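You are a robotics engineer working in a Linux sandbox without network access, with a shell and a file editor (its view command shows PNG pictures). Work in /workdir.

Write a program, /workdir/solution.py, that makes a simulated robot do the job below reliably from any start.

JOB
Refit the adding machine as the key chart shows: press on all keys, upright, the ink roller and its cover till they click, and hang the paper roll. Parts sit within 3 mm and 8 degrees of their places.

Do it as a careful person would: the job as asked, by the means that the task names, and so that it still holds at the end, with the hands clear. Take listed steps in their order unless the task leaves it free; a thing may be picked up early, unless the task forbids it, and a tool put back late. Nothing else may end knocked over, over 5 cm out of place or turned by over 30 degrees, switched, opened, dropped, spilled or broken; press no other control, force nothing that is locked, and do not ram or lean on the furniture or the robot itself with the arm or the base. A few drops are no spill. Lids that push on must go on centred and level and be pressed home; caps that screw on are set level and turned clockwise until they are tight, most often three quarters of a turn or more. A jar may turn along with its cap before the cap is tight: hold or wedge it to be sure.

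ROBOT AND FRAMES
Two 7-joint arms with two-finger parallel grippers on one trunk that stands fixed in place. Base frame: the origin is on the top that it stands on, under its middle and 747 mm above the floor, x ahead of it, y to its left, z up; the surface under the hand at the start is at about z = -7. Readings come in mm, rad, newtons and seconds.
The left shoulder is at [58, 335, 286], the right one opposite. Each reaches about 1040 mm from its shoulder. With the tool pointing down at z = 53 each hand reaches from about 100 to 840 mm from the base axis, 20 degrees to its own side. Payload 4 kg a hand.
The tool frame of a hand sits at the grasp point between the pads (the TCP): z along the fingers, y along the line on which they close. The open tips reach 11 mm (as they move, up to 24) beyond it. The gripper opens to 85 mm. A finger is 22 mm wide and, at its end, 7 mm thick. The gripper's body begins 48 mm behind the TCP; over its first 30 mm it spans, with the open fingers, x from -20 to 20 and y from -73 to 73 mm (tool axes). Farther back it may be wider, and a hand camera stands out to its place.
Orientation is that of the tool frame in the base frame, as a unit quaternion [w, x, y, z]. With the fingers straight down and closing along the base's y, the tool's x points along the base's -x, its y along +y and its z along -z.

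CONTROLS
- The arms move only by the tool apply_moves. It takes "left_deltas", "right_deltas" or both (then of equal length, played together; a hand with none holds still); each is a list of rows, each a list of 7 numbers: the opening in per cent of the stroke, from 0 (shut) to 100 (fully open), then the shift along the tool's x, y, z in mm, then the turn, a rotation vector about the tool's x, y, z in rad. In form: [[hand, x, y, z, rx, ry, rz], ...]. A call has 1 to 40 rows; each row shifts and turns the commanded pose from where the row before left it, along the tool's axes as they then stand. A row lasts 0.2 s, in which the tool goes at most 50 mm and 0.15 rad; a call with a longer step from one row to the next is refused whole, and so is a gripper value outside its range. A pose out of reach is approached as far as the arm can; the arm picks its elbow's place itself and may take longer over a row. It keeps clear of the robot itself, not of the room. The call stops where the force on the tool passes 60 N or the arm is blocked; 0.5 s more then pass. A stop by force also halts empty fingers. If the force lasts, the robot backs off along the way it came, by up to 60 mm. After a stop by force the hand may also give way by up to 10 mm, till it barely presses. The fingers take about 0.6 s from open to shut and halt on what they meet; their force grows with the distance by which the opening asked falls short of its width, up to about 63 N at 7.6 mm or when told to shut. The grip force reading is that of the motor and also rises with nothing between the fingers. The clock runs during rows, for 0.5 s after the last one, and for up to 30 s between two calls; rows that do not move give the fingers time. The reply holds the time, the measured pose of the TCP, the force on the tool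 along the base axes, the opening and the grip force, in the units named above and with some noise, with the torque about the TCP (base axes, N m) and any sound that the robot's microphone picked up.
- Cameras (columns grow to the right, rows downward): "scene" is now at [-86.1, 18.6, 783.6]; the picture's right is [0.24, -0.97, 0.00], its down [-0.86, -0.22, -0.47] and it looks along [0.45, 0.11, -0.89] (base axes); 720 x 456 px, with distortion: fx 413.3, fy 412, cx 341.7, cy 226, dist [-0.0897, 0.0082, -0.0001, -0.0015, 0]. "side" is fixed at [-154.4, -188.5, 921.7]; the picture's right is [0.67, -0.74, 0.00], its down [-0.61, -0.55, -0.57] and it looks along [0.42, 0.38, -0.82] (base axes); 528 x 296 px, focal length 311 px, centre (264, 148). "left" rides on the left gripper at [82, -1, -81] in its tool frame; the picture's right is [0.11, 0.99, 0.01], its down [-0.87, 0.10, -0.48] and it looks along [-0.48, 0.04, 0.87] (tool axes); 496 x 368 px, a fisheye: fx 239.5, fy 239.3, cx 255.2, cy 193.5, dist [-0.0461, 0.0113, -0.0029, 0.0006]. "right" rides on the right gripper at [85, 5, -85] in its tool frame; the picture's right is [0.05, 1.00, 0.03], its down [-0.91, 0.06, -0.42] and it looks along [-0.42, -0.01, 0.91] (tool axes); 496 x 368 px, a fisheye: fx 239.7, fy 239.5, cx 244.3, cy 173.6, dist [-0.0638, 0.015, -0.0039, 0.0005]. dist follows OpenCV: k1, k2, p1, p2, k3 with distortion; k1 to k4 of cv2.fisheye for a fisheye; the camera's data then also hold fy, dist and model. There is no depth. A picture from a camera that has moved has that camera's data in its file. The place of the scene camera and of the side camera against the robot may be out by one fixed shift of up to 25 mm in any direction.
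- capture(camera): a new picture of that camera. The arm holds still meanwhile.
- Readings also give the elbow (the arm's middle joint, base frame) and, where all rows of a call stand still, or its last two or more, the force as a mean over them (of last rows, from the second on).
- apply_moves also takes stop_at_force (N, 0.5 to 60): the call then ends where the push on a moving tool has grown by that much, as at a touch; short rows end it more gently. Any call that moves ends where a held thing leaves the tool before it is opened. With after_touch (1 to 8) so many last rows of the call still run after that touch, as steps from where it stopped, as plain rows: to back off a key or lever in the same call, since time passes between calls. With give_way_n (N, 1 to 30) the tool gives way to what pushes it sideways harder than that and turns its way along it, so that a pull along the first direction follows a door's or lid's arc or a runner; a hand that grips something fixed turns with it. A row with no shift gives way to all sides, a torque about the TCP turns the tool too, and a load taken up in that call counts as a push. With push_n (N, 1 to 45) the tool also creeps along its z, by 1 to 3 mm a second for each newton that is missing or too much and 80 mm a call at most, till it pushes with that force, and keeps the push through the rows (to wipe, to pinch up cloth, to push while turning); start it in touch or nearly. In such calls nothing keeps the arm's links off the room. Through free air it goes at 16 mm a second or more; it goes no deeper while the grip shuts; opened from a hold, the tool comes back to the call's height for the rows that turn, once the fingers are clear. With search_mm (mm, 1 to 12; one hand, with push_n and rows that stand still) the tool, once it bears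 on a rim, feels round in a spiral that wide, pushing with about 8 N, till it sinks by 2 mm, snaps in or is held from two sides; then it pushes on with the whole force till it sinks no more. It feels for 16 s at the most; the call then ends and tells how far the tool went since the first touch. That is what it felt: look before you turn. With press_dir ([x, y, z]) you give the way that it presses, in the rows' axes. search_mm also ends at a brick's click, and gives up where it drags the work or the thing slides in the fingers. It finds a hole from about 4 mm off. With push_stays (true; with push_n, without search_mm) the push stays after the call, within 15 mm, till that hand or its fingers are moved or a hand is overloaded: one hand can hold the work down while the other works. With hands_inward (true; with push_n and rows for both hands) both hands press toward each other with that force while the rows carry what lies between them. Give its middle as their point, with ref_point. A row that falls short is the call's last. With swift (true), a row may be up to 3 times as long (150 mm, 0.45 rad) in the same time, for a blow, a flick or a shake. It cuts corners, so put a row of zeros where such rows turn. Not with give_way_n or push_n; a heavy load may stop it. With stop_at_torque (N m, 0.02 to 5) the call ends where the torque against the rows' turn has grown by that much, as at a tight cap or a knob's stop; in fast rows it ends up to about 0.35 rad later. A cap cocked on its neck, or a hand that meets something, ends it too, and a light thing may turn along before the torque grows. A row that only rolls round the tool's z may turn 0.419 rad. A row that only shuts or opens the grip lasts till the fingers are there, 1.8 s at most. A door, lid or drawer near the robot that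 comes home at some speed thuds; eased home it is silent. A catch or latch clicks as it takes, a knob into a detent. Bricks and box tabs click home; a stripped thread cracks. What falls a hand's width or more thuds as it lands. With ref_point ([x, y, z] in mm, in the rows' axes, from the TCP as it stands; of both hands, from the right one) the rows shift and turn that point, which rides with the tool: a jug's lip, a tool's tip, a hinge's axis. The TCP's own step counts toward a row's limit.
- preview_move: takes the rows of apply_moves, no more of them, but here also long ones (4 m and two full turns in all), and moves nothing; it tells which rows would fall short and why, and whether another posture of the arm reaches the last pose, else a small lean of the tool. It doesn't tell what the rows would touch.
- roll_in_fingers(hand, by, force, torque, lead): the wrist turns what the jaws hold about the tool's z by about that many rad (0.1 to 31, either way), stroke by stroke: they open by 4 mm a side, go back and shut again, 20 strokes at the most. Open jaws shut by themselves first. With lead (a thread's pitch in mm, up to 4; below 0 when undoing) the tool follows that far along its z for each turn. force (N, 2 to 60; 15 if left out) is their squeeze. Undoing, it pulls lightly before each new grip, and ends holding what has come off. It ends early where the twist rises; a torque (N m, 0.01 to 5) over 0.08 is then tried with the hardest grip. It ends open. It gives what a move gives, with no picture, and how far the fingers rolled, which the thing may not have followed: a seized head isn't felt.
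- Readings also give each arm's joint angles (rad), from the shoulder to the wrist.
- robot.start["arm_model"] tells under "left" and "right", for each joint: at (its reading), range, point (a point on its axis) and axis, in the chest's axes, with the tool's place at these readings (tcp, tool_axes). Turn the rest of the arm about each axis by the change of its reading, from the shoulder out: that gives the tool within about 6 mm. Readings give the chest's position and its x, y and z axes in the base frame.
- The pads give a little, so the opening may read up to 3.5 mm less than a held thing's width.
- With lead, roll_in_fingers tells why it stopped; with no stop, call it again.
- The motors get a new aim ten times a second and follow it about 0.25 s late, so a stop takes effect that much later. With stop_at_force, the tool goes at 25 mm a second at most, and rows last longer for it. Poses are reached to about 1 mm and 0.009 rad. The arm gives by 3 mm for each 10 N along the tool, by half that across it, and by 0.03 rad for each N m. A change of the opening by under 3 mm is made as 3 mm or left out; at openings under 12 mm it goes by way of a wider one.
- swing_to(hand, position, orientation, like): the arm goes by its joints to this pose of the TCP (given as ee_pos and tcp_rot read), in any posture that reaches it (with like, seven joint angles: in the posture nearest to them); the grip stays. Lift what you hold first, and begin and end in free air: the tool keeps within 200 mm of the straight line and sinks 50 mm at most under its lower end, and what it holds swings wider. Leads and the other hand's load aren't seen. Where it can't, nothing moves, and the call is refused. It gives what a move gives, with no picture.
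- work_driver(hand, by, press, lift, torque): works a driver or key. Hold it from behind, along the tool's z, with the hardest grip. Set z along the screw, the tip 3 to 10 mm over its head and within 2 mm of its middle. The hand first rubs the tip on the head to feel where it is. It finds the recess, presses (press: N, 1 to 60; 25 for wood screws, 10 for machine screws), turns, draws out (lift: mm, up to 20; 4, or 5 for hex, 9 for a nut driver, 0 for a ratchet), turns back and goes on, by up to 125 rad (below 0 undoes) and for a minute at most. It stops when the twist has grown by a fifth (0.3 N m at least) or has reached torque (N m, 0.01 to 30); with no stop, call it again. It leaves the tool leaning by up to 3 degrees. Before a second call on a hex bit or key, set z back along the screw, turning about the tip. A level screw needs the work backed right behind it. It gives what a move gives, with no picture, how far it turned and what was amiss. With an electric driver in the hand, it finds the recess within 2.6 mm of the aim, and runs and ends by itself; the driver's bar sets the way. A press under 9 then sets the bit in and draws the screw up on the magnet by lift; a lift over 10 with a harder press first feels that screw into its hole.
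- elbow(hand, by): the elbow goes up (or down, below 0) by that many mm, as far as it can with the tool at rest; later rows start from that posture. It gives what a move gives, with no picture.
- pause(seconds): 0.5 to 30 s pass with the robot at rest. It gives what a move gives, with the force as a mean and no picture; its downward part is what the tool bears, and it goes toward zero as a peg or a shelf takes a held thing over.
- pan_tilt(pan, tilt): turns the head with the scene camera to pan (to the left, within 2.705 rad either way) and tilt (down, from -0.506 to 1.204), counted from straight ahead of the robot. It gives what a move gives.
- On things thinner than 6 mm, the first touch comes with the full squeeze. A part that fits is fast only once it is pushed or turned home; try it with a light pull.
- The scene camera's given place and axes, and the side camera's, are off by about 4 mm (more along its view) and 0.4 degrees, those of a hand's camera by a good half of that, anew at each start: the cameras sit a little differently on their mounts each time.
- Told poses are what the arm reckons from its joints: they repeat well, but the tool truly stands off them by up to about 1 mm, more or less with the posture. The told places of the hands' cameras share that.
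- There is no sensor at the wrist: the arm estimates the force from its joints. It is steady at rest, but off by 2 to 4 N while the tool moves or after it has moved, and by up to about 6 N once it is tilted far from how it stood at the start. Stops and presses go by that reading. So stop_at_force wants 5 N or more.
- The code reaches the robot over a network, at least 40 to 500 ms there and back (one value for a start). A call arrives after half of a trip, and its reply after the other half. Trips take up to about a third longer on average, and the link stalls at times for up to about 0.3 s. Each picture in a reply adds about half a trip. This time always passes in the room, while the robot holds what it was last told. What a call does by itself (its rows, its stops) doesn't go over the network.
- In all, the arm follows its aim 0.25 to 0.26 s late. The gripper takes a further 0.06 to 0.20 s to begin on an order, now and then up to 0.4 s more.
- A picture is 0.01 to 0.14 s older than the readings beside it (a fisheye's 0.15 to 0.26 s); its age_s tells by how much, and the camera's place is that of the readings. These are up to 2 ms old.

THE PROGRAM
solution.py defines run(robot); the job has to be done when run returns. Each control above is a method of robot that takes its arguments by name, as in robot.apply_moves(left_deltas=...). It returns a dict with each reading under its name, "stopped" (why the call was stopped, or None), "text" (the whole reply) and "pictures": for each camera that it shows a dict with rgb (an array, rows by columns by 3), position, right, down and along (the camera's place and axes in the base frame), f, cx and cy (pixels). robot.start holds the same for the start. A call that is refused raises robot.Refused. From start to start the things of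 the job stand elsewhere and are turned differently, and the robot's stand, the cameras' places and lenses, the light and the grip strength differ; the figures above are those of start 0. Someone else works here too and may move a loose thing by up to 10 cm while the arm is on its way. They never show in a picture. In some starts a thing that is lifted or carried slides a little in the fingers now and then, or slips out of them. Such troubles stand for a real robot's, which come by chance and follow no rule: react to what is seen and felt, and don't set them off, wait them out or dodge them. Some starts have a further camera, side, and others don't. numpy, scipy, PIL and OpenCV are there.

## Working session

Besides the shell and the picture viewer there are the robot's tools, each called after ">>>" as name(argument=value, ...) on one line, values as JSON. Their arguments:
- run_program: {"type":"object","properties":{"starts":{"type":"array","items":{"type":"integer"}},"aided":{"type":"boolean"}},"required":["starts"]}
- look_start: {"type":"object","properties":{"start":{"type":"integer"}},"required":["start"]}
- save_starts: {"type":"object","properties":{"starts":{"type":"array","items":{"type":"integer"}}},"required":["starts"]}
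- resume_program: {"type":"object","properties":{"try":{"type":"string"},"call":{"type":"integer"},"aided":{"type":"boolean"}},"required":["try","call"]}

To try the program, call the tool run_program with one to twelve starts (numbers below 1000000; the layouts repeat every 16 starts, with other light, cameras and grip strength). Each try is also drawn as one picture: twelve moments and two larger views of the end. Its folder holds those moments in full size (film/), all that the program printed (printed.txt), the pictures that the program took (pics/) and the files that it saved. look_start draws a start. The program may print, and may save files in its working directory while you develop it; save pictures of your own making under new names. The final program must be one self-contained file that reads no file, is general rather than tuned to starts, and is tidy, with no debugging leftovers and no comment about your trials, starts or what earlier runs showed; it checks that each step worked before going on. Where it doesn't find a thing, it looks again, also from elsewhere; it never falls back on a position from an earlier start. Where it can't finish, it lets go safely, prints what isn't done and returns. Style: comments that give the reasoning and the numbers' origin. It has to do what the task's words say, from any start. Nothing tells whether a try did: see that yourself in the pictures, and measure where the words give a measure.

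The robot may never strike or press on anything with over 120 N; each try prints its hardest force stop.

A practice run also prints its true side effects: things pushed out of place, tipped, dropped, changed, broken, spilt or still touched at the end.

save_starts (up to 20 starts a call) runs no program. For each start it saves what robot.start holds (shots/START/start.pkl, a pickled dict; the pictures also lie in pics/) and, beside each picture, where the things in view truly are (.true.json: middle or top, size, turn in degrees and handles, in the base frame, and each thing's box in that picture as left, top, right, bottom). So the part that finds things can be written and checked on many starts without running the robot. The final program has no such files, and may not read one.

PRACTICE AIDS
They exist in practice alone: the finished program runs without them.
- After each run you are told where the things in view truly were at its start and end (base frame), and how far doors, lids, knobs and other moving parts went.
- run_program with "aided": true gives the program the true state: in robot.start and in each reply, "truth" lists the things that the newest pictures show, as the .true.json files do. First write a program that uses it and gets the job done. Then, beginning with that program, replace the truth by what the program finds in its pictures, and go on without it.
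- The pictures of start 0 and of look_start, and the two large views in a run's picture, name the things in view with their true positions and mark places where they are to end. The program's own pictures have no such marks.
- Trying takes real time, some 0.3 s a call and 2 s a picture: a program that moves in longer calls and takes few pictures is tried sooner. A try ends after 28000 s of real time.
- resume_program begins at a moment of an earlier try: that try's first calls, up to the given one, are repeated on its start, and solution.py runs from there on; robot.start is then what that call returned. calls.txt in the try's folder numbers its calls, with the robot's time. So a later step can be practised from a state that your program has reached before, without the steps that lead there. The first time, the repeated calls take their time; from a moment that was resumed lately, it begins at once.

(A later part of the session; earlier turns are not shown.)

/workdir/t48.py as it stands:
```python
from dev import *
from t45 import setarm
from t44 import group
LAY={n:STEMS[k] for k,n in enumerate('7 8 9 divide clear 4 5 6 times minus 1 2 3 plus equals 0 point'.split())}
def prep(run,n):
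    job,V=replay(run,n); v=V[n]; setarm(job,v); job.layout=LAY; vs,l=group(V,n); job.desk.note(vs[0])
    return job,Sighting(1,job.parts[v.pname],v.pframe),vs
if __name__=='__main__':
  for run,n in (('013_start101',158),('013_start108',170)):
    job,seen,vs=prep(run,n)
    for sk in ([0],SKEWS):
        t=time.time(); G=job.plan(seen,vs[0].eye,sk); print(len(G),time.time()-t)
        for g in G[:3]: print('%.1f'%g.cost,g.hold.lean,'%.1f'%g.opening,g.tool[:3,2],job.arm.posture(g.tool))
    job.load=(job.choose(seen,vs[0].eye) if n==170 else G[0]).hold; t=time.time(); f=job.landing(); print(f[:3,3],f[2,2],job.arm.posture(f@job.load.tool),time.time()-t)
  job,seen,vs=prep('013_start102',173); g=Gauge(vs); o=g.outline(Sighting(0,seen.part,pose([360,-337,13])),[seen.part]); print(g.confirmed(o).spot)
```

```bash
cd /workdir && cat src/f_parts.py
```

```text
# ----------------------------------------------------------------------------
# The parts and their legends
# ----------------------------------------------------------------------------
# Pen strokes traced from close pictures of the caps, in mm from a cap's middle: lines (x, y, x, y) and
# arcs (x, y, radius x, radius y, from, to in degrees). The signs stand above the middle, and the
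# 8 has the smaller loop on top, which tells which way up those keys go.
STROKES = {
    "0": [(0, 0, 2.9, 5.1, 0, 360)],
    "1": [(-2.6, 3.8, 0.1, 5.1), (0.4, 5.1, 0.4, -4.6), (-2.7, -4.9, 3.2, -4.9)],
    "2": [(-0.1, 2.9, 2.8, 2.3, -20, 165), (2.2, 1.1, -2.7, -3.4), (-3.3, -4.9, 3, -4.9)],
    "3": [(-0.2, 2.9, 2.8, 2.2, -55, 165), (-0.2, -2.4, 3, 2.5, -165, 95)],
    "4": [(1.9, 5.1, 1.9, -5.2), (0.9, 5, -3.3, -0.9), (-3.8, -2.6, 3.6, -2.6)],
    "5": [(2.3, 5.1, -2.2, 5.1), (-2.6, 5, -2.9, 0.3), (-0.3, -2, 3.2, 3, -150, 135)],
    "6": [(0, -0.7, 2.4, 2.4, 0, 360), (0.1, 2, 2.6, 3.3, 50, 210), (-3.3, -6, 3.3, -6)],
    "7": [(-3.1, 5, 3, 5), (2.5, 3.5, 0.2, -0.4), (-0.3, -1.5, -1.2, -5.2)],
    "8": [(0, 2.8, 2.7, 2.5, 0, 360), (0, -2.4, 3, 2.7, 0, 360)],
    "9": [(-0.2, 2.7, 2.4, 2.4, 0, 360), (-0.3, -0.1, 2.7, 3.2, -130, 30), (-3.3, -6, 3.3, -6)],
    "point": [(0, 0, 0.6, 0.8, 0, 360)],
    "plus": [(-3.3, 0.7, 3.3, 0.7), (0, 4.1, 0, -2.7)],
    "minus": [(-3.3, 2.3, 3.3, 2.3)],
    "times": [(-2.9, 3.6, 2.9, -2.2), (2.9, 3.6, -2.9, -2.2)],
    "divide": [(-3.3, 0.7, 3.3, 0.7), (0, 3.6, 0, 4.1), (0, -2.2, 0, -2.7)],
    "equals": [(-3.3, 3.3, 3.3, 3.3), (-3.3, -1.1, 3.3, -1.1)],
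    "clear": [(0.2, 0.2, 4.6, 5.1, 35, 325)],
}
CELLS_SPANNED = {"0": (2, 1), "plus": (1, 2), "equals": (1, 2)}
# Where each paint lies from white among the hues (see hues): direction and its play in degrees, and the
# least and most distance. The boards have orange's direction, but stay within 0.8 of white.
PAINTS = {"white": (0, 180, 0, 0.1), "grey": (198, 50, 0.06, 0.32), "blue": (203, 22, 0.33, 3),
          "red": (47, 13, 0.4, 3), "orange": (24, 9, 0.88, 3), "purple": (138, 25, 0.2, 3)}
PAINT_OF = {"plus": "blue", "minus": "blue", "times": "blue", "divide": "blue", "clear": "red",
            "equals": "orange", "ink roller": "purple", "cover": "grey"}


class Mark:
    """A legend or the dark mouth of a socket, drawn at ten pixels a mm. The sign is 1 for pale ink.

    It is matched within an ellipse that stays on its face, and counts in full from some contrast on.
    """

    def __init__(self, scale, sign, window, contrast):
        self.scale, self.sign, self.window, self.contrast = scale, sign, np.array(window), contrast
        self.drawing, self.blurred = np.zeros((241, 241), np.float32), {}

    @classmethod
    def legend(cls, name, scale):
        mark = cls(scale, 1 if PAINT_OF.get(name) in ("blue", "red") else -1, (8.3, 8.3), 0.05)
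        pen = (152, 122) if name in "689" else (166, 134)       # its half axes, in sixteenths of a pixel
        for x, y, a, b, *span in STROKES[name]:
            if span:
                angles = np.linspace(*span, 90) * DEG
                path = np.column_stack([x + a * np.cos(angles), y + b * np.sin(angles)])
            else:
                path = np.linspace((x, y), (a, b), 40)
            for spot in np.round(path * [160, -160] + 16 * 120).astype(int).tolist():
                cv2.ellipse(mark.drawing, spot, pen, 0, 0, 360, 1.0, -1, shift=4)
        return mark

    @classmethod
    def mouth(cls, width, height, window, scale):
        mark = cls(scale, -1, window, 0.13)
        mark.drawing[np.all(np.abs(plane_grid(np.eye(4), 241, 241, 0.2)) < [width, height, 1], -1)] = 1
        return mark

    def ink(self, spots, blur):
        """How much of the mark lies at some spots of its face, seen with a blur."""
        blur = max(0.1, round(blur / self.scale, 1))
        if blur not in self.blurred:
            self.blurred[blur] = cv2.GaussianBlur(self.drawing, (0, 0), 10 * blur)
        x, y = np.moveaxis(10 * spots / self.scale, -1, 0)
        return map_coordinates(self.blurred[blur], [120 - y, 120 + x], order=1)


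def catalogue(scale):
    """All parts by name. Their sizes at scale 1 are triangulated, and gauged between the jaws."""
    parts, socket = [], Mark.mouth(7.5, 7.5, (7.5, 7.5), scale)
    for name in STROKES:
        size = 19.0 + PITCH * (np.array(CELLS_SPANNED.get(name, (1, 1))) - 1)
        parts.append(Block(name, scale * np.array([*size, 15.0]), 1.5, socket, Mark.legend(name, scale)))
    parts += [Block("ink roller", scale * np.array([29.8, 17.8, 16.2]), 3.0, Mark.mouth(14, 8, (11.5, 4), scale)),
              Block("cover", scale * np.array([84.3, 48.4, 28.7]), 1.2), Roll(scale)]
    return {part.name: part for part in parts}


def paint_of(part):
    return PAINT_OF.get(part.name, "white")


def kind(part):
    """Parts of one kind differ in nothing but their legends."""
    return paint_of(part), *part.size


def hues(rgb):
    """Warmth (red over blue) and redness (red over green) as logs. Shade leaves both unchanged."""
    logs = np.log(np.maximum(rgb, 0) + 4)
    return logs[..., :1] - logs[..., :0:-1]


def paints(view, picture):
    """For each paint, and for bare wood, where a picture taken from a view shows it."""
    white, wood = view.tints
    tones = hues(cv2.GaussianBlur(picture, (0, 0), 0.8)) - white
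    bearing, distance = np.arctan2(tones[..., 1], tones[..., 0]), norm(tones)
    shown = {paint: (np.abs(wrap(bearing - direction * DEG)) <= play * DEG) & (least <= distance) & (distance < most)
             for paint, (direction, play, least, most) in PAINTS.items()}
    shown["wood"] = (tones[..., 0] > wood) & (tones[..., 1] < 0.6 * tones[..., 0] + 0.07) & ~shown["orange"]
    shown["white"] &= ~shown["wood"]
    shown["grey"] |= shown["white"]
    return shown


def lit_paints(view, picture):
    """The same for top faces alone. That sets white and grey parts off from the darker machine and robot."""
    shown = paints(view, picture)
    light = picture.mean(-1) / np.median([*view.rgb[paints(view, view.rgb)["wood"]][::50].mean(-1), view.rgb.mean()])
    shown["white"] &= light > 0.98      # against the wood, the machine shows at most 0.9 and a white key over 1.1
    shown["grey"] &= light > 0.72
    return shown


def read_marks(view, face, marks, reach, angles, shading=0):
    """Matches marks of one scale within a reach of a frame's origin, in its x-y plane.

    Light that changes with height as a polynomial of the degree given by shading is ignored.
    Returns (correlation, index of the mark, pose) for each mark and angle, the best first.
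    """
    eye = np.linalg.solve(face, [*view.eye, 1])[:3]
    pixel = norm(eye) / view.focal[0]
    smear = np.array([-1.2, 0, 1.2])[:, None, None] * pixel * eye[:2] / eye[2]     # of a pixel on a slanting face
    step = 0.6 * marks[0].scale
    slack = round(reach / step)
    side = 2 * int(marks[0].window.max() / 0.6) + 1
    spots = plane_grid(np.eye(4), side, side, step)[..., :2]
    inside = norm(spots / marks[0].window) < marks[0].scale
    picture = view.sample(plane_grid(face, side + 2 * slack, side + 2 * slack, step)).mean(-1)
    windows = sliding_window_view(picture, inside.shape)[..., inside].reshape(-1, inside.sum())
    trends = np.linalg.qr((spots[inside] @ face[2, :2])[:, None] ** np.arange(shading + 1))[0]

    def evened(rows):
        return rows - rows @ trends @ trends.T

    # Wood grain can look like a mark too, but only faintly so.
    contrast = evened(windows).std(1) / (windows.mean(1) + 1)
    windows = unit(evened(windows)) * np.minimum(1, contrast / marks[0].contrast)[:, None]
    shifts = plane_grid(np.eye(4), 2 * slack + 1, 2 * slack + 1, step).reshape(-1, 3)
    turned = np.array([(spots[inside] + smear) @ turn(Z * angle)[:2, :2] for angle in angles])
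    matches = []
    for index, mark in enumerate(marks):
        scores = mark.sign * unit(evened(mark.ink(turned, pixel).sum(1))) @ windows.T
        matches += [(row.max(), index, face @ pose(shifts[row.argmax()], turn(Z * angle)))
                    for row, angle in zip(scores, angles)]
    return sorted(matches, key=lambda match: -match[0])


def read_legend(view, frame, keys, reach, angles=np.arange(36) * 10 * DEG):
    """Sightings of some keys of one kind near a pose, by their legends, the best first."""
    top = keys[0].top
    return [Sighting(score, keys[index], face @ inverse(top))
            for score, index, face in read_marks(view, frame @ top, [key.glyph for key in keys], reach, angles)]


class Sighting:
    """A place where a part seems to lie. From a score of SURE on, it is no mere patch of the part's paint."""
    SURE = 0.8

    def __init__(self, score, part, frame):
        self.score, self.part, self.frame = score, part, frame

    @property
    def spot(self):
        return self.frame[:3, 3]


def footprints(mask, known, size, step):
    """Finds rectangles of a size in a mask. Returns (fit from 0 to 1, row, column, angle) for each."""
    side = 2 * int((norm(size) / 2 + 12) / step) + 1
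    spots = plane_grid(np.eye(4), side, side, step)[..., :2]
    angles = np.arange(0, 180 if size[0] != size[1] else 90, 15) * DEG
    scores = []
    for angle in angles:
        outside = (np.abs(spots @ turn(Z * angle)[:2, :2]) - size / 2).max(-1)
        # The ring keeps 5 mm off, as a part's flanks show too.
        inner, ring = (np.float32(zone / zone.sum()) for zone in (outside < -1, (outside > 5) & (outside < 11)))
        scores.append(cv2.filter2D(np.float32(mask), -1, inner) ** 2
                      - cv2.filter2D(np.float32(mask + 0.5 * ~known), -1, ring))
    best = cv2.GaussianBlur(np.max(scores, 0), (0, 0), 0.7)
    peaks = np.argwhere((best == cv2.dilate(best, np.ones((13, 13), np.uint8))) & (best > 0.45))
    return [(best[r, c], r, c, angles[np.argmax([score[r, c] for score in scores])]) for r, c in peaks]


def spot_parts(view, parts, middle, radius, blockers=()):
    """Looks for upright parts by their paint, size and legend round a point of the surface that they lie on."""
    found = []
    for (paint, *size), group in itertools.groupby(sorted(parts, key=kind), kind):
        group, step = list(group), min(size[:2]) / 12
        side = 2 * int((radius + max(size)) / step)
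        grid = plane_grid(pose(middle + Z * 0.7 * size[2]), side, side, step)
        known = visible(view, grid, blockers)
        mask = np.uint8(known & paints(view, view.sample(grid))[paint])
        if group[0].glyph:
            mask = cv2.morphologyEx(mask, cv2.MORPH_CLOSE, np.ones((5, 5), np.uint8))     # fills the legend
        for fit, row, column, angle in footprints(mask, known, np.array(size[:2]), step):
            spot = grid[row, column] - Z * 0.2 * size[2]
            if norm((spot - middle)[:2]) > radius:
                continue
            if group[0].glyph is None:
                found.append(Sighting(fit, group[0], pose(spot, turn(Z * angle))))
                continue
            angles = np.arange(36) * 10 * DEG
            if size[0] != size[1]:
                angles = angles[np.abs(np.sin(angles - angle)) < 0.5]
            read = read_legend(view, pose(spot), group, 7, angles)[0]
            if read.score > 0.62:
                found.append(Sighting(0.7 * read.score + 0.3 * fit, read.part, read.frame))
    return distinct(found)


def spot_strays(view, parts, middle, radius, blockers=()):
    """Looks for patches of the parts' paints, of a size that they could show however they lie, in a level plane."""
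    step, found = 1.5, []
    side = 2 * int((radius + 60) / step)
    grid = plane_grid(pose(middle), side, side, step)
    known, shown = visible(view, grid, blockers), lit_paints(view, view.sample(grid))
    for part in {kind(part): part for part in parts}.values():
        short, medium, long = np.sort(part.size) / step
        mask = cv2.morphologyEx(np.uint8(known & shown[paint_of(part)]), cv2.MORPH_CLOSE, disc(7))
        _, _, stats, centres = cv2.connectedComponentsWithStats(cv2.morphologyEx(mask, cv2.MORPH_OPEN, disc(7)))
        for area, (column, row) in zip(stats[1:, cv2.CC_STAT_AREA], centres[1:].round().astype(int)):
            if 0.4 * short * medium < area < 3.5 * medium * long and norm(grid[row, column] - middle) < radius:
                found.append(Sighting(0.5 - 0.1 * abs(math.log(area / medium / long)), part, pose(grid[row, column])))
    return found


def disc(cells):
    return cv2.getStructuringElement(cv2.MORPH_ELLIPSE, (cells, cells))


def distinct(sightings):
    """The best sighting of each place, the best of all first."""
    kept = []
    for sighting in sorted(sightings, key=lambda s: -s.score):
        if all(np.any(np.abs(place(inverse(other.frame), sighting.spot))[:2] > other.part.size[:2] / 2 + 4)
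               for other in kept):
            kept.append(sighting)
    return kept


def paint_share(view, part, spot):
    """How much of a small disc round a point shows a part's paint. The socket's mouth is left out."""
    facing = pose(spot, turn(swing_between(Z, unit(view.eye - spot))))
    grid = plane_grid(facing, 12, 12, part.size.min() / 12)
    ring = np.abs(norm(grid - spot) / part.size.min() - 0.4) < 0.12
    seen = ring & visible(view, grid)
    return np.sum(paints(view, view.sample(grid))[paint_of(part)] & seen) / max(seen.sum(), 20)


def likeness(part, frame, view):
    """How well a view bears out that a part lies upright at a pose, from 0 to 1."""
    share = paint_share(view, part, frame[:3, 3])
    return min(read_legend(view, frame, [part], 1.2, [0])[0].score, 5 * share) if part.glyph else share


class Gauge:
    """Close views of one part, from which it is measured. The first looks straight down on it."""

    def __init__(self, views, blockers=(), backdrop=()):
        self.views, self.blockers, self.backdrop = views, blockers, backdrop

    def fits(self, guesses, margin, blurs, spreads=(5, 5, 8, 0.3, 0.3, 0.2), rounds=6, fineness=50):
        """Fits some guesses to the same pixels. Returns them with the best first."""
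        corners = np.vstack([guess.part.corners(guess.frame) for guess in guesses])
        patches = [Patch(view, corners, margin, self.blockers, self.backdrop, fineness) for view in self.views]
        patches = [patch for patch in patches if patch.share > 0.5]
        if len(patches) < 2:
            raise Setback(f"the {guesses[0].part.name} was not seen from two sides")
        fits = [(guess.part, *fit_part(guess.part, patches, guess.frame, spreads, blurs, rounds)) for guess in guesses]
        return sorted((Sighting(-rest, part, frame) for part, frame, rest in fits), key=lambda fit: -fit.score)

    def polished(self, guess):
        """The last, sharp fit. A part either lies flat or leans on something, at the least a board's 8 mm."""
        part, frame = guess.part, guess.frame
        lying, size = uppermost(frame, part.size)
        tilt = swing_between(lying[:3, 2], Z)
        turns = np.full(3, 0.2)
        if isinstance(part, Roll):
            frame = pose(frame[:3, 3], turn(Z * heading(frame[:3, 0])) @ turn(-Y * math.asin(frame[2, 0])))
            turns[0] = 0
        elif norm(tilt) < 0.7 * 8 / norm(size[:2]) and not self.backdrop:
            frame = nudged(frame, [0, 0, 0, *tilt])
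            turns *= np.abs(frame[2, :3]).round()
        return self.fits([Sighting(0, part, frame)], 3.5, (0.5, 0), [5, 5, 8, *turns])[0]

    def readings(self, *where):
        """The distinct keys and turns that a legend could be, as the first view shows it."""
        matches, taken = read_legend(self.views[0], *where), []
        for match in matches:
            if match.score > matches[0].score - 0.12 and all(
                    match.part is not other.part or gap_between(match.frame, other.frame)[1] > 25 * DEG
                    for other in taken):
                taken.append(match)
        return taken[:6]

    def upright_key(self, sighting, keys):
        """Which of some keys of one kind lies legend up at a sighting, and how."""
        key = self.polished(self.fits(self.readings(sighting.frame, keys, 5), 6, (2.2, 1, 0))[0])
        key = self.polished(self.likeliest(key, keys)[0])
        key.score = min(likeness(key.part, key.frame, view) for view in self.views)
        if read_marks(self.views[0], key.frame @ key.part.top, [key.part.socket], 0.6, [0])[0][0] > key.score:
            key.score = 0.0
        return key

    def likeliest(self, key, keys):
        """Which key fills a measured outline, and which way round. Returns it with its lead over the next best.

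        The cross on the times key is only 0.7 mm off centre. So each view is fitted alone: then no error in
        a camera's place can shift the legend against the outline. Steep views count most.
        """
        guesses = self.readings(key.frame, keys, 1.2, np.arange(4) * 90 * DEG)
        rests = np.zeros(len(guesses))
        for view in self.views:
            patch = Patch(view, key.part.corners(key.frame), 3, self.blockers, self.backdrop)
            weight = max(0, unit(view.eye - key.spot) @ key.frame[:3, 2]) ** 4
            for index, guess in enumerate(guesses if patch.share > 0.5 else ()):
                guess.frame = pose(key.spot, guess.frame[:3, :3])
                rests[index] += weight * fit_part(guess.part, [patch], guess.frame, (5, 5, 0, 0, 0, 0.2), (0,), 5)[1]
        best = guesses[rests.argmin()]
        return Sighting(key.score, best.part, best.frame), np.sort([*rests, np.inf])[1] - rests.min()

    def locate(self, sighting):
        """The middle of the lump of space near a sighting that shows the part's paint in all views."""
        part, step = sighting.part, sighting.part.size.min() / 7
        reach = np.arange(-30, 31) * step
        space = sighting.spot + np.stack(np.meshgrid(reach, reach, reach), -1)
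        points, misses = space.reshape(len(reach), -1, 3), 0
        for view in self.views:
            pixels = view.project(points).astype(np.float32)
            shown = cv2.morphologyEx(np.uint8(paints(view, view.rgb)[paint_of(part)]), cv2.MORPH_CLOSE, disc(5))
            shown = cv2.remap(shown, pixels[..., 0], pixels[..., 1], cv2.INTER_NEAREST)
            misses = misses + np.where(visible(view, points, self.blockers), 1 - shown, 0.6)
        solid = 0.3 ** misses * lit_paints(self.views[0], self.views[0].sample(points))[paint_of(part)]
        for box in itertools.chain(*self.backdrop):
            solid *= box.distance(points) > 2
        solid = gaussian_filter(solid.reshape(space.shape[:3]), 2)
        peak = np.argmax(solid / (1 + (norm((space - sighting.spot)[..., :2]) / part.size.max()) ** 2))
        lumps, _ = label(solid >= 0.5 * solid.flat[peak])
        return space[(lumps == lumps.flat[peak]) & (norm(space - space.reshape(-1, 3)[peak]) < part.size.max())].mean(0)

    def outline(self, sighting, parts):
        """Which kind of some parts of one paint lies at a sighting, and how. The views go all round it."""
        size, finalists = sighting.part.size.min(), []
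        spreads, tilts = [size / 2] * 3 + [0.3] * 3, np.array([0 * X, X, -X, Y, -Y]) * 9 / size
        for part in {kind(part): part for part in parts}.values():
            middle = self.locate(Sighting(0, part, sighting.frame))
            sides = [np.eye(4)]
            if not isinstance(part, Roll):
                sides += [pose(rotation=turn(side * math.pi)) for side in (X, X / 2, Y / 2)]
                sides.append(shifted(sides[-1], -Z * np.ptp(part.size) / 2))    # of a tall part, only the top may show
            guesses = [Sighting(0, part, pose(middle, turn(Z * angle) @ turn(tilt)) @ side)
                       for angle, tilt, side in itertools.product(np.arange(8) * math.pi / 8, tilts, sides)]
            guesses = self.fits(guesses, 0.2 * size, (0.15 * size,), [0] * 6, rounds=1, fineness=14)[:12]
            finalists += self.fits(guesses, 0.4 * size, (0.15 * size, 0.07 * size), spreads, 4, fineness=22)[:4]
        return self.fits(finalists, 0.25 * size, (0.06 * size, 0), spreads, 4)[0]

    def ways(self, outline, parts, expected):
        """The ways that some parts could fill an outline, scored by the marks on their faces, the best first.

        Where no mark shows, the part lies as expected. That counts for more if it was set on its side.
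        """
        size, trust = outline.part.size, 0.4 if abs(expected[2, 2]) < 0.5 else 0.02
        alike = [part for part in parts if kind(part) == kind(outline.part)]
        ways = [self.marked(alike, outline.frame @ pose(rotation=way)) for way in CUBE_TURNS
                if np.abs(np.abs(size @ way) - size).max() < 4.5]
        for way in ways:
            way.score += trust * way.frame[:3, 2] @ expected[:3, 2]
        return sorted(ways, key=lambda way: -way.score)

    def confirmed(self, guess):
        """The last fit, scored by how well its paint and its edges show. A neighbour may hide it in some views."""
        found = self.polished(self.fits([guess], 6, (2.2, 1, 0))[0] if guess.part.glyph else guess)
        views = [view for view in self.views if visible(view, found.spot[None], self.blockers)[0]] or self.views
        edges = np.median([contour_match(view, found.part, found.frame, [found.frame]) for view in views])
        lying, size = uppermost(found.frame, found.part.size)
        lit = place(lying, Z * (size[2] - 0.7 * size.min()) / 2)        # shaded flanks take on the desk's hue
        paint = np.median([paint_share(view, found.part, lit) for view in views])
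        found.score = min(1.0, 2 * edges, 1.6 * paint)
        log("  confirmed", edges, paint)  #DEV
        return found

    def marked(self, alike, frame):
        """Scores a pose by how well legend and socket show on the faces where it puts them."""
        part, score = alike[0], 0.0
        for plane, marks in ((part.underside, [part.socket]), (part.top, [key.glyph for key in alike if key.glyph])):
            face = frame @ plane
            steepness = {view: unit(view.eye - face[:3, 3]) @ face[:3, 2] for view in self.views}
            views = [view for view in self.views
                     if steepness[view] > 0.25 and visible(view, face[None, :3, 3], self.blockers)[0]]
            if views and not part.socket:
                # The cover is a shell. Its top is even to within 5 % in some view; its inside is not in any.
                greys = [view.sample(plane_grid(face, 18, 10, part.size[0] / 19)).mean(-1) for view in views]
                score += plane[2, 2] * (1 - 10 * min(grey.std() / grey.mean() for grey in greys))
            elif views and marks:
                shading = 2 if face[2, 2] < 0.7 else 0
                match, index, _ = read_marks(max(views, key=steepness.get), face, marks, 1.2, [0], shading)[0]
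                # Mere shading on a blank face correlates by up to 0.6, which is where this turns negative.
                part, score = alike[index], score - math.log(1 - max(match, 0) ** 2) - 0.5
        return Sighting(score, part, frame)
```

```bash
cd /workdir && cat src/b_arm.py && cat t55.py t52.py lg.sh build.sh ed.py
```

```text
# ----------------------------------------------------------------------------
# Arms
# ----------------------------------------------------------------------------
STROKE = 85.0
TOUCH = 8.0     # N; the force reading wanders by up to 4 N while the tool moves


class Arm:
    """One arm with its gripper and hand camera."""

    def __init__(self, robot, side):
        self.robot, self.side = robot, side
        self.reply = robot.start
        model = robot.start["arm_model"][side]
        joints = np.array(model["point"]) + robot.start["chest position"]
        self.shoulder = np.array([joints[0, 0], joints[0, 1], joints[1, 2]])
        self.upper, self.fore = norm(joints[3] - joints[1]), norm(joints[5] - joints[3])
        self.hand = norm(np.array(model["tcp"]) - model["point"][5])
        self.sense = np.sign(model["axis"][0][2])   # the arms count their twists oppositely
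        self.limits = np.array(model["range"])[:, 1]
        self.opening = STROKE
        self.clicks = 0
        self.told_mount = inverse(self.tool) @ View(self._picture()).camera
        self.mount = self.told_mount
        self.tints = None       # see Machine.tints; known once the camera is calibrated

    @property
    def tool(self):
        w, x, y, z = self.reply[self.side + "_tcp_rot"]
        return pose(self.reply[self.side + "_ee_pos"], Rotation.from_quat([x, y, z, w]).as_matrix())

    @property
    def force(self):
        return np.array(self.reply[self.side + "_contact_force"])

    @property
    def gap(self):
        return self.reply[self.side + "_finger_gap"]

    @property
    def joints(self):
        return np.array(self.reply[self.side + "_joint angles"])

    @property
    def swivel(self):
        """How far the elbow has swung from straight up, about the line from the shoulder to the wrist."""
        line = unit(self.tool[:3, 3] - self.hand * self.tool[:3, 2] - self.shoulder)
        elbow = np.array(self.reply[self.side + "_elbow"]) - self.shoulder
        return angle_about(line, np.cross(line, Z), np.cross(line, elbow))

    def _picture(self):
        return self.robot.capture(camera=self.side)["pictures"][self.side]

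    def _take(self, reply):
        self.reply = reply
        self.clicks += any(sound in str(reply.get("heard")) for sound in ("snap", "click"))

    def rest(self, seconds=0.5):
        self._take(self.robot.pause(seconds=seconds))

    def look(self):
        view = View(self._picture())
        view.tool, view.gap, view.tints = view.camera @ inverse(self.told_mount), self.gap, self.tints
        view.camera = view.tool @ self.mount
        return view

    def posture(self, tool):
        """The joint angles for a tool pose with the elbow straight up, or None if it is out of reach."""
        reach = tool[:3, 3] - self.hand * tool[:3, 2] - self.shoulder
        length = norm(reach)
        bend = (length ** 2 - self.upper ** 2 - self.fore ** 2) / (2 * self.upper * self.fore)
        if not math.cos(self.limits[3] - 0.02) < bend < math.cos(0.35):
            return None
        if norm(reach[:2]) < 150 or abs(heading(reach)) > 1.7:      # no camera shows what is behind the robot
            return None
        normal = turn(Z * heading(reach)) @ Y
        lift = math.acos((self.upper + self.fore * bend) / length)
        upper = turn(-normal * lift) @ unit(reach)
        fore = unit(reach - self.upper * upper)
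        hinge = unit(np.cross(fore, tool[:3, 2]))
        angles = np.array([self.sense * heading(reach), angle_about(normal, Z, upper), 0, math.acos(bend),
                           -self.sense * angle_about(fore, normal, hinge), angle_about(hinge, fore, tool[:3, 2]),
                           -self.sense * angle_about(tool[:3, 2], -hinge, tool[:3, 1])])
        # To bend the wrist backward, through straight, the arm would swing its elbow out.
        return angles if abs(angles[4]) < 1.4 and np.all(np.abs(angles[5:]) < self.limits[5:] - 0.2) else None

    def elbow_at(self, angles):
        return self.shoulder + self.upper * turn(Z * self.sense * angles[0]) @ turn(Y * angles[1]) @ Z

    def polar(self, tool, joints):
        """Bearing, radius, height, lean (two numbers) and roll of a pose, as seen from the shoulder.

        The roll is 0 with the camera outward, and is counted the way that the last joint has to turn.
        """
        offset = tool[:3, 3] - self.shoulder
        rotation = turn(-Z * heading(offset)) @ tool[:3, :3]
        lean = swing_between(-Z, rotation[:, 2])
        twist = self.sense * joints[6]
        roll = twist + wrap(heading(turn(-lean) @ rotation[:, 0]) - twist)
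        return np.array([heading(offset), norm(offset[:2]), tool[2, 3], lean[0], lean[1], roll])

    def from_polar(self, values):
        bearing, radius, height, lean_x, lean_y, roll = values
        outward = turn(Z * bearing)
        position = self.shoulder * [1, 1, 0] + radius * outward[:, 0] + height * Z
        return pose(position, outward @ turn([lean_x, lean_y, 0]) @ turn(Z * roll) @ FINGERS_DOWN)

    def route(self, goal, height):
        """Poses that lead up to a height, round the shoulder and down to a goal."""
        start, end = self.polar(self.tool, self.joints), self.polar(goal, self.posture(goal))
        start[2], end[2] = max(height, start[2]), max(height, end[2])
        change = end - start
        length = math.hypot(change[0] * max(start[1], end[1]), change[1], change[2])
        count = max(1, math.ceil(max(length / 42, (abs(change[0] + change[5]) + norm(change[3:5])) / 0.135)))
        return [self.from_polar(start + change * k / count) for k in range(count + 1)] + [goal]

    def rows(self, poses, step=45.0):
        """Rows for apply_moves through some poses. They count from the measured pose, so errors do not add up."""
        rows, at = [], self.tool
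        for goal in poses:
            shift, rotation = goal[:3, 3] - at[:3, 3], turn_of(at[:3, :3].T @ goal[:3, :3])
            count = max(1, math.ceil(max(norm(shift) / step, norm(rotation) / 0.14)))
            for index in range(count):
                axes = at[:3, :3] @ turn(rotation * index / count)
                rows.append([100 * self.opening / STROKE, *(shift @ axes / count), *(rotation / count)])
            at = goal
        return [[float(value) for value in row] for row in rows]

    def move(self, poses, step=45.0, still=2, **options):
        """Goes through some poses and stands still for some rows. Tells whether it got there without a stop."""
        rows = self.rows(list(poses) + [poses[-1]] * still, step)
        for first in range(0, len(rows), 40):
            self._take(self.robot.apply_moves(**{self.side + "_deltas": rows[first:first + 40]}, **options))
            if self.reply["stopped"]:
                return False
        return True

    def follow(self, route):
        """Goes along a route through free air. The elbow creeps sideways on the way, so it is raised now and then."""
        for first in range(0, len(route), 7):
            if not self.move(route[first:first + 7], still=2 * (first + 7 >= len(route))):
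                raise Setback(self.reply["stopped"])
            if abs(self.swivel) > 0.17:
                self._take(self.robot.elbow(hand=self.side, by=300))

    def can_follow(self, poses):
        """Asks the robot, which also knows where the arm would meet its own body."""
        rows = self.rows(poses[::-1][::math.ceil(len(poses) / 12)][::-1], 1000)
        return len(rows) > 40 or "every row" in self.robot.preview_move(**{self.side + "_deltas": rows})["text"]

    def reach(self, goal, tolerance=2.0):
        """Moves straight to a pose through free air, and corrects what the motors leave over."""
        for _ in range(4):
            distance, angle = gap_between(self.tool, goal)
            if distance < tolerance and angle < max(0.012, tolerance / 100):
                return
            if not self.move([goal]):
                raise Setback(self.reply["stopped"])
        if gap_between(self.tool, goal)[0] > tolerance + 1.5 or gap_between(self.tool, goal)[1] > 0.05:
            raise Setback(f"the {self.side} arm fell short of a pose")

    def feel(self, goal, force=TOUCH, step=3.0):
        """Moves slowly toward a pose. Tells whether it met something on the way."""
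        return not self.move([goal], step, still=0, stop_at_force=force)

    def approach(self, goal, tolerance=2.0):
        """Goes to a pose that should be free, feeling its way in case it is not."""
        touched = self.feel(goal, step=5)
        self.rest()
        if touched:
            raise Setback(f"the {self.side} hand met something on its way")
        self.reach(goal, tolerance)

    def grip(self, opening):
        self.opening = float(np.clip(opening, 0, STROKE))
        self.move([self.tool], still=1)

    def unfold(self, goal):
        """Swings to a pose in the posture with the elbow up, which later moves then keep."""
        x, y, z, w = Rotation.from_matrix(goal[:3, :3]).as_quat().tolist()
        self._take(self.robot.swing_to(hand=self.side, position=goal[:3, 3].tolist(), orientation=[w, x, y, z],
                                       like=self.posture(goal).tolist()))
# re-run the all-round gauge on logged groups: t55.py run:n ...
from dev import *
from t44 import group
from t41 import draw
from t31 import tname
rows=[]
for a in sys.argv[1:]:
  run,ns=a.split(':'); V,D=runviews(run)
  for n in map(int,ns.split(',')):
    vs,l=group(V,n); parts=catalogue(l.mscale); m=Machine(l.mframe,l.mscale); m.fitted={parts[k]:f for k,f in l.fitted.items()}
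    p=parts[l.pname]; alike=[q for q in parts.values() if q not in m.fitted and paint_of(q)==paint_of(p) and bool(q.glyph)==bool(p.glyph)]
    spot=l.pframe[:3,3]; on=m.shape("deck").distance(spot-25*Z)<8 and spot[2]>m.frame[2,3]+35
    groups=[[b for b in bs if b.distance(spot)<45] for bs in (m.stems(),m.part_boxes(),[m.shape("display")])]
    g=Gauge(vs,[m.shape(k) for k in('deck','hump','plinth','forks')],[x for x in groups if x and on]); t=time.time()
    o=g.outline(Sighting(0,p,pose(spot)),alike); w=g.ways(o,alike,np.eye(4)); f=g.confirmed(w[0]); tr=l.truth.get(tname(f.part.name),{})
    print(run,n,f.part.name,'%.2f'%f.score,f.spot,f.frame[:3,2],[round(float(x.score),2) for x in w[:8:2]],'was',l.pname,spot,tr.get('centre'),'%.1fs'%(time.time()-t))
    rows+=[draw(v,f.part,f.frame,f.part.size.max()*.5+10,150,str(v.n)) for v in vs[:4]]
mont(rows,8,'v/m.png')
from t48 import *
for a in sys.argv[1:]:
    run,n=a.split(':'); job,seen,vs=prep(run,int(n)); print(run,n,seen.part.name,seen.spot,job.arm.side,'machine dist',job.machine.shape('deck').distance(seen.spot),job.machine.shape('forks').distance(seen.spot))
    for arm in job.arms:
      job.arm=arm
      for sk in ([0],SKEWS):
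        G=job.plan(seen,vs[0].eye,sk); print(' ',arm.side,len(sk),[('%.1f'%g.cost,g.hold.lean,'%.1f'%g.opening) for g in G[:4]])
#!/bin/sh
# lg.sh RUNPREFIX : setbacks of each run
for d in runs/$1*; do echo "== $d"; grep -E "SETBACK|STOP|HEARD|END|  new|moved|Error|say|DROP" $d/log.txt | grep -v "as much as was asked" | cut -c1-${2:-170}; done
#!/bin/sh
# ./build.sh dev | final
cd /workdir
if [ "$1" = final ]; then cat src/*.py | grep -v '#DEV' | sed 's/\bsay(/print(/' > solution.py; else cat src/*.py devtail.py $2 > solution.py; fi
python -c "import solution" && wc -l solution.py
def sub(p,a,b):
    p='/workdir/src/'+p; s=open(p).read(); assert s.count(a)==1,(p,s.count(a),a[:60]); open(p,'w').write(s.replace(a,b))
def cut(p,a,z,b):
    p='/workdir/src/'+p; s=open(p).read(); assert s.count(a)==1,(p,s.count(a),a[:60]); i=s.index(a); j=s.index(z,i) if z else len(s); open(p,'w').write(s[:i]+b+s[j:])
```

```bash
cd /workdir && grep -h -B3 -A2 "press .* False" runs/015*/log.txt | cut -c1-220 | head -60; python t52.py 015_start117:75; grep -n "no place to look" -B1 runs/015*/log.txt | cut -c1-200 | head -30
```

```text
1483 c860 p136   landed 4 True [ 0.41  0.05 -1.29] [-1.4  2.9  0.9] 0 19.60
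1492 c865 p136   press 15 True [0.46 0.43 0.47] 0
1494 c866 p136   press 28 True [0.66 0.13 0.47] 0
1498 c867 p136   press 40 False [ 0.56  0.53 -0.93] 1
1499 c868 p136 SETBACK the 4 did not click home [276.9 211.9  65.1] 0.00 
1506 c873 p137   new [('9', 0.49, 277, 213, 39)]
--
2220 c1189 p186   landed cover True [ 0.23  0.32 -0.81] [-2.  -0.6  1.5] 0 48.70
2229 c1194 p186   press 15 True [-0.01  0.47 -0.31] 0
2233 c1195 p186   press 28 True [-0.11  0.57 -0.31] 0
2236 c1196 p186   press 40 False [ 0.19  0.77 -2.01] 1
2237 c1197 p186 SETBACK the cover did not click home [278.3 235.1  93.6] 0.00 
2244 c1202 p187   new [('cover', 0.49, 287, 230, 39)]
--
1574 c898 p141   track 0.90 [0.1  0.03 0.24] 0.04
1581 c903 p141   landed plus False [ 0.09 -0.08  3.9 ] [-0.5  0.1  2.1] 0 18.00
1591 c908 p141   press 15 True [ 0.2   0.71 -0.17] 0
1594 c909 p141   press 28 False [ 0.4   0.81 -0.57] 0
1595 c910 p141 SETBACK the plus did not click home [404.7 249.6  70.2] 0.00 
1601 c914 p142   new [('plus', 0.47, 404, 250, 39)]
--
1636 c934 p147   track 0.50 [0.37 0.01 0.26] 0.04
1645 c940 p147   landed 1 False [0.25 0.07 4.18] [ 0.6 -1.6  1.5] 0 18.00
1655 c945 p147   press 15 True [ 0.14  0.87 -0.38] 0
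1657 c946 p147   press 28 False [ 0.14  0.87 -0.78] 0
1659 c947 p147 SETBACK the 1 did not click home [475.4 238.9  71. ] 0.00 
1663 c950 p148   new [('1', 0.48, 476, 240, 39)]
--
1974 c1110 p175   track 0.74 [-0.09 -0.16 -0.1 ] 0.05
1981 c1115 p175   landed 5 False [-0.46  0.09  3.33] [0.5 1.5 4. ] 0 18.00
1990 c1120 p175   press 15 True [-0.15  0.18 -0.29] 0
1993 c1121 p175   press 28 False [-0.05  0.38 -1.59] 1
1994 c1122 p175 SETBACK the 5 did not click home [451.2 214.9  70.5] 0.00 
2000 c1126 p176   new [('5', 0.47, 452, 216, 39)]
015_start117 75 8 [104.89 397.04   6.21] left machine dist 207.38624954043996 394.07991789886404
  left 1 [('62.8', -0.72, '28.3'), ('898.7', -0.6, '28.3'), ('2420.2', -0.72, '28.3')]
  left 4 [('18.3', -0.6, '34.7'), ('62.6', -0.72, '32.0'), ('86.9', -0.72, '34.7'), ('125.2', -0.6, '34.7')]
  right 1 [('149.5', 0.45, '28.3'), ('150.1', -0.45, '28.3'), ('1074.4', -0.45, '28.3'), ('1074.9', 0.45, '28.3')]
  right 4 [('158.4', 0.72, '28.0'), ('159.0', -0.72, '28.0'), ('245.9', 0.6, '32.0'), ('246.5', -0.6, '32.0')]
runs/015_start114/log.txt-220-1372 c964 p150   press 15 True [-0.25 -0.23 -2.  ] 1
runs/015_start114/log.txt:221:1373 c965 p150 SETBACK the right hand finds no place to look from [330.1 145.   87. ] 0.00 
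runs/015_start114/log.txt:222:1375 c966 p150 SETBACK the right hand finds no place to look from [330.1 145.1 134.6] 85.20 
--
runs/015_start114/log.txt-227-1423 c996 p156 SETBACK the 3 did not show clearly [ 508.4 -151.5   85.4] 85.20 
runs/015_start114/log.txt:228:1423 c996 p156 SETBACK the right hand finds no place to look from [ 508.4 -151.5   85.4] 85.20 
runs/015_start114/log.txt:229:1426 c997 p156 SETBACK the right hand finds no place to look from [ 497.3 -146.8  134.5] 85.20 
--
runs/015_start116/log.txt-3-63 c39 p9 calibrated right [276.57  91.19   0.68] -74.37 273.24 [ 0.58  0.68 -1.72] [0.13 0.02] 0.12 [0.94 0.94 0.96 0.85 0.   0.  ]
runs/015_start116/log.txt:4:103 c55 p14    say One look was left out: the right hand finds no place to look from.
--
runs/015_start117/log.txt-4-64 c39 p9 calibrated right [271.47 120.78  -2.25] -89.25 272.20 [-2.89 -1.11  1.86] [ 0.11 -0.02] 0.08 [0.95 0.96 0.96 0.83 0.   0.  ]
runs/015_start117/log.txt:5:97 c54 p14    say One look was left out: the right hand finds no place to look from.
--
runs/015_start117/log.txt-275-1740 c1112 p176    swing [-0.417, -0.093, 0.072, 1.873, 0.01, 1.358, 0.785] [-0.265, 0.073, 0.038, 1.808, 0.002, 1.262, 0.808] None
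runs/015_start117/log.txt:276:1740 c1112 p176 SETBACK the right hand finds no place to look from [ 375.4 -428.   299.8] 0.00 
runs/015_start117/log.txt:277:1740 c1112 p176 SETBACK the right hand finds no place to look from [ 375.4 -428.   299.8] 0.00 
--
runs/015_start117/log.txt-279-1754 c1119 p178 machine moved [ 0.33 -0.69  0.47] 0.03
runs/015_start117/log.txt:280:1779 c1133 p184    say One look was left out: the right hand finds no place to look from.
--
runs/015_start117/log.txt-318-1962 c1270 p214 SETBACK the 8 was not seen from two sides [ 156.8 -386.    96.4] 85.20 
runs/015_start117/log.txt:319:1966 c1271 p214 SETBACK the right hand finds no place to look from [ 167.4 -386.8  138.9] 85.20 
runs/015_start117/log.txt-320-1970 c1274 p215 SETBACK the 8 is not where it was seen [ 155.  -257.6   93.3] 85.20 
runs/015_start117/log.txt:321:1970 c1274 p215 SETBACK the right hand finds no place to look from [ 155.  -257.6   93.3] 85.20 
--
runs/015_start118/log.txt-4-61 c39 p9 calibrated right [293.91  93.44  -5.65] -91.03 259.41 [-1.75 -1.27  3.83] [ 0.1  -0.02] 0.12 [0.93 0.97 0.96 0.84 0.   0.  ]
runs/015_start118/log.txt:5:95 c55 p14    say One look was left out: the right hand finds no place to look from.
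--
runs/015_start119/log.txt-3-65 c39 p9 calibrated right [297.17 159.11  -8.1 ] -96.39 274.97 [-0.6  -0.79 -3.35] [ 0.05 -0.05] 0.09 [0.74 0.95 0.96 0.82 0.   0.  ]
```

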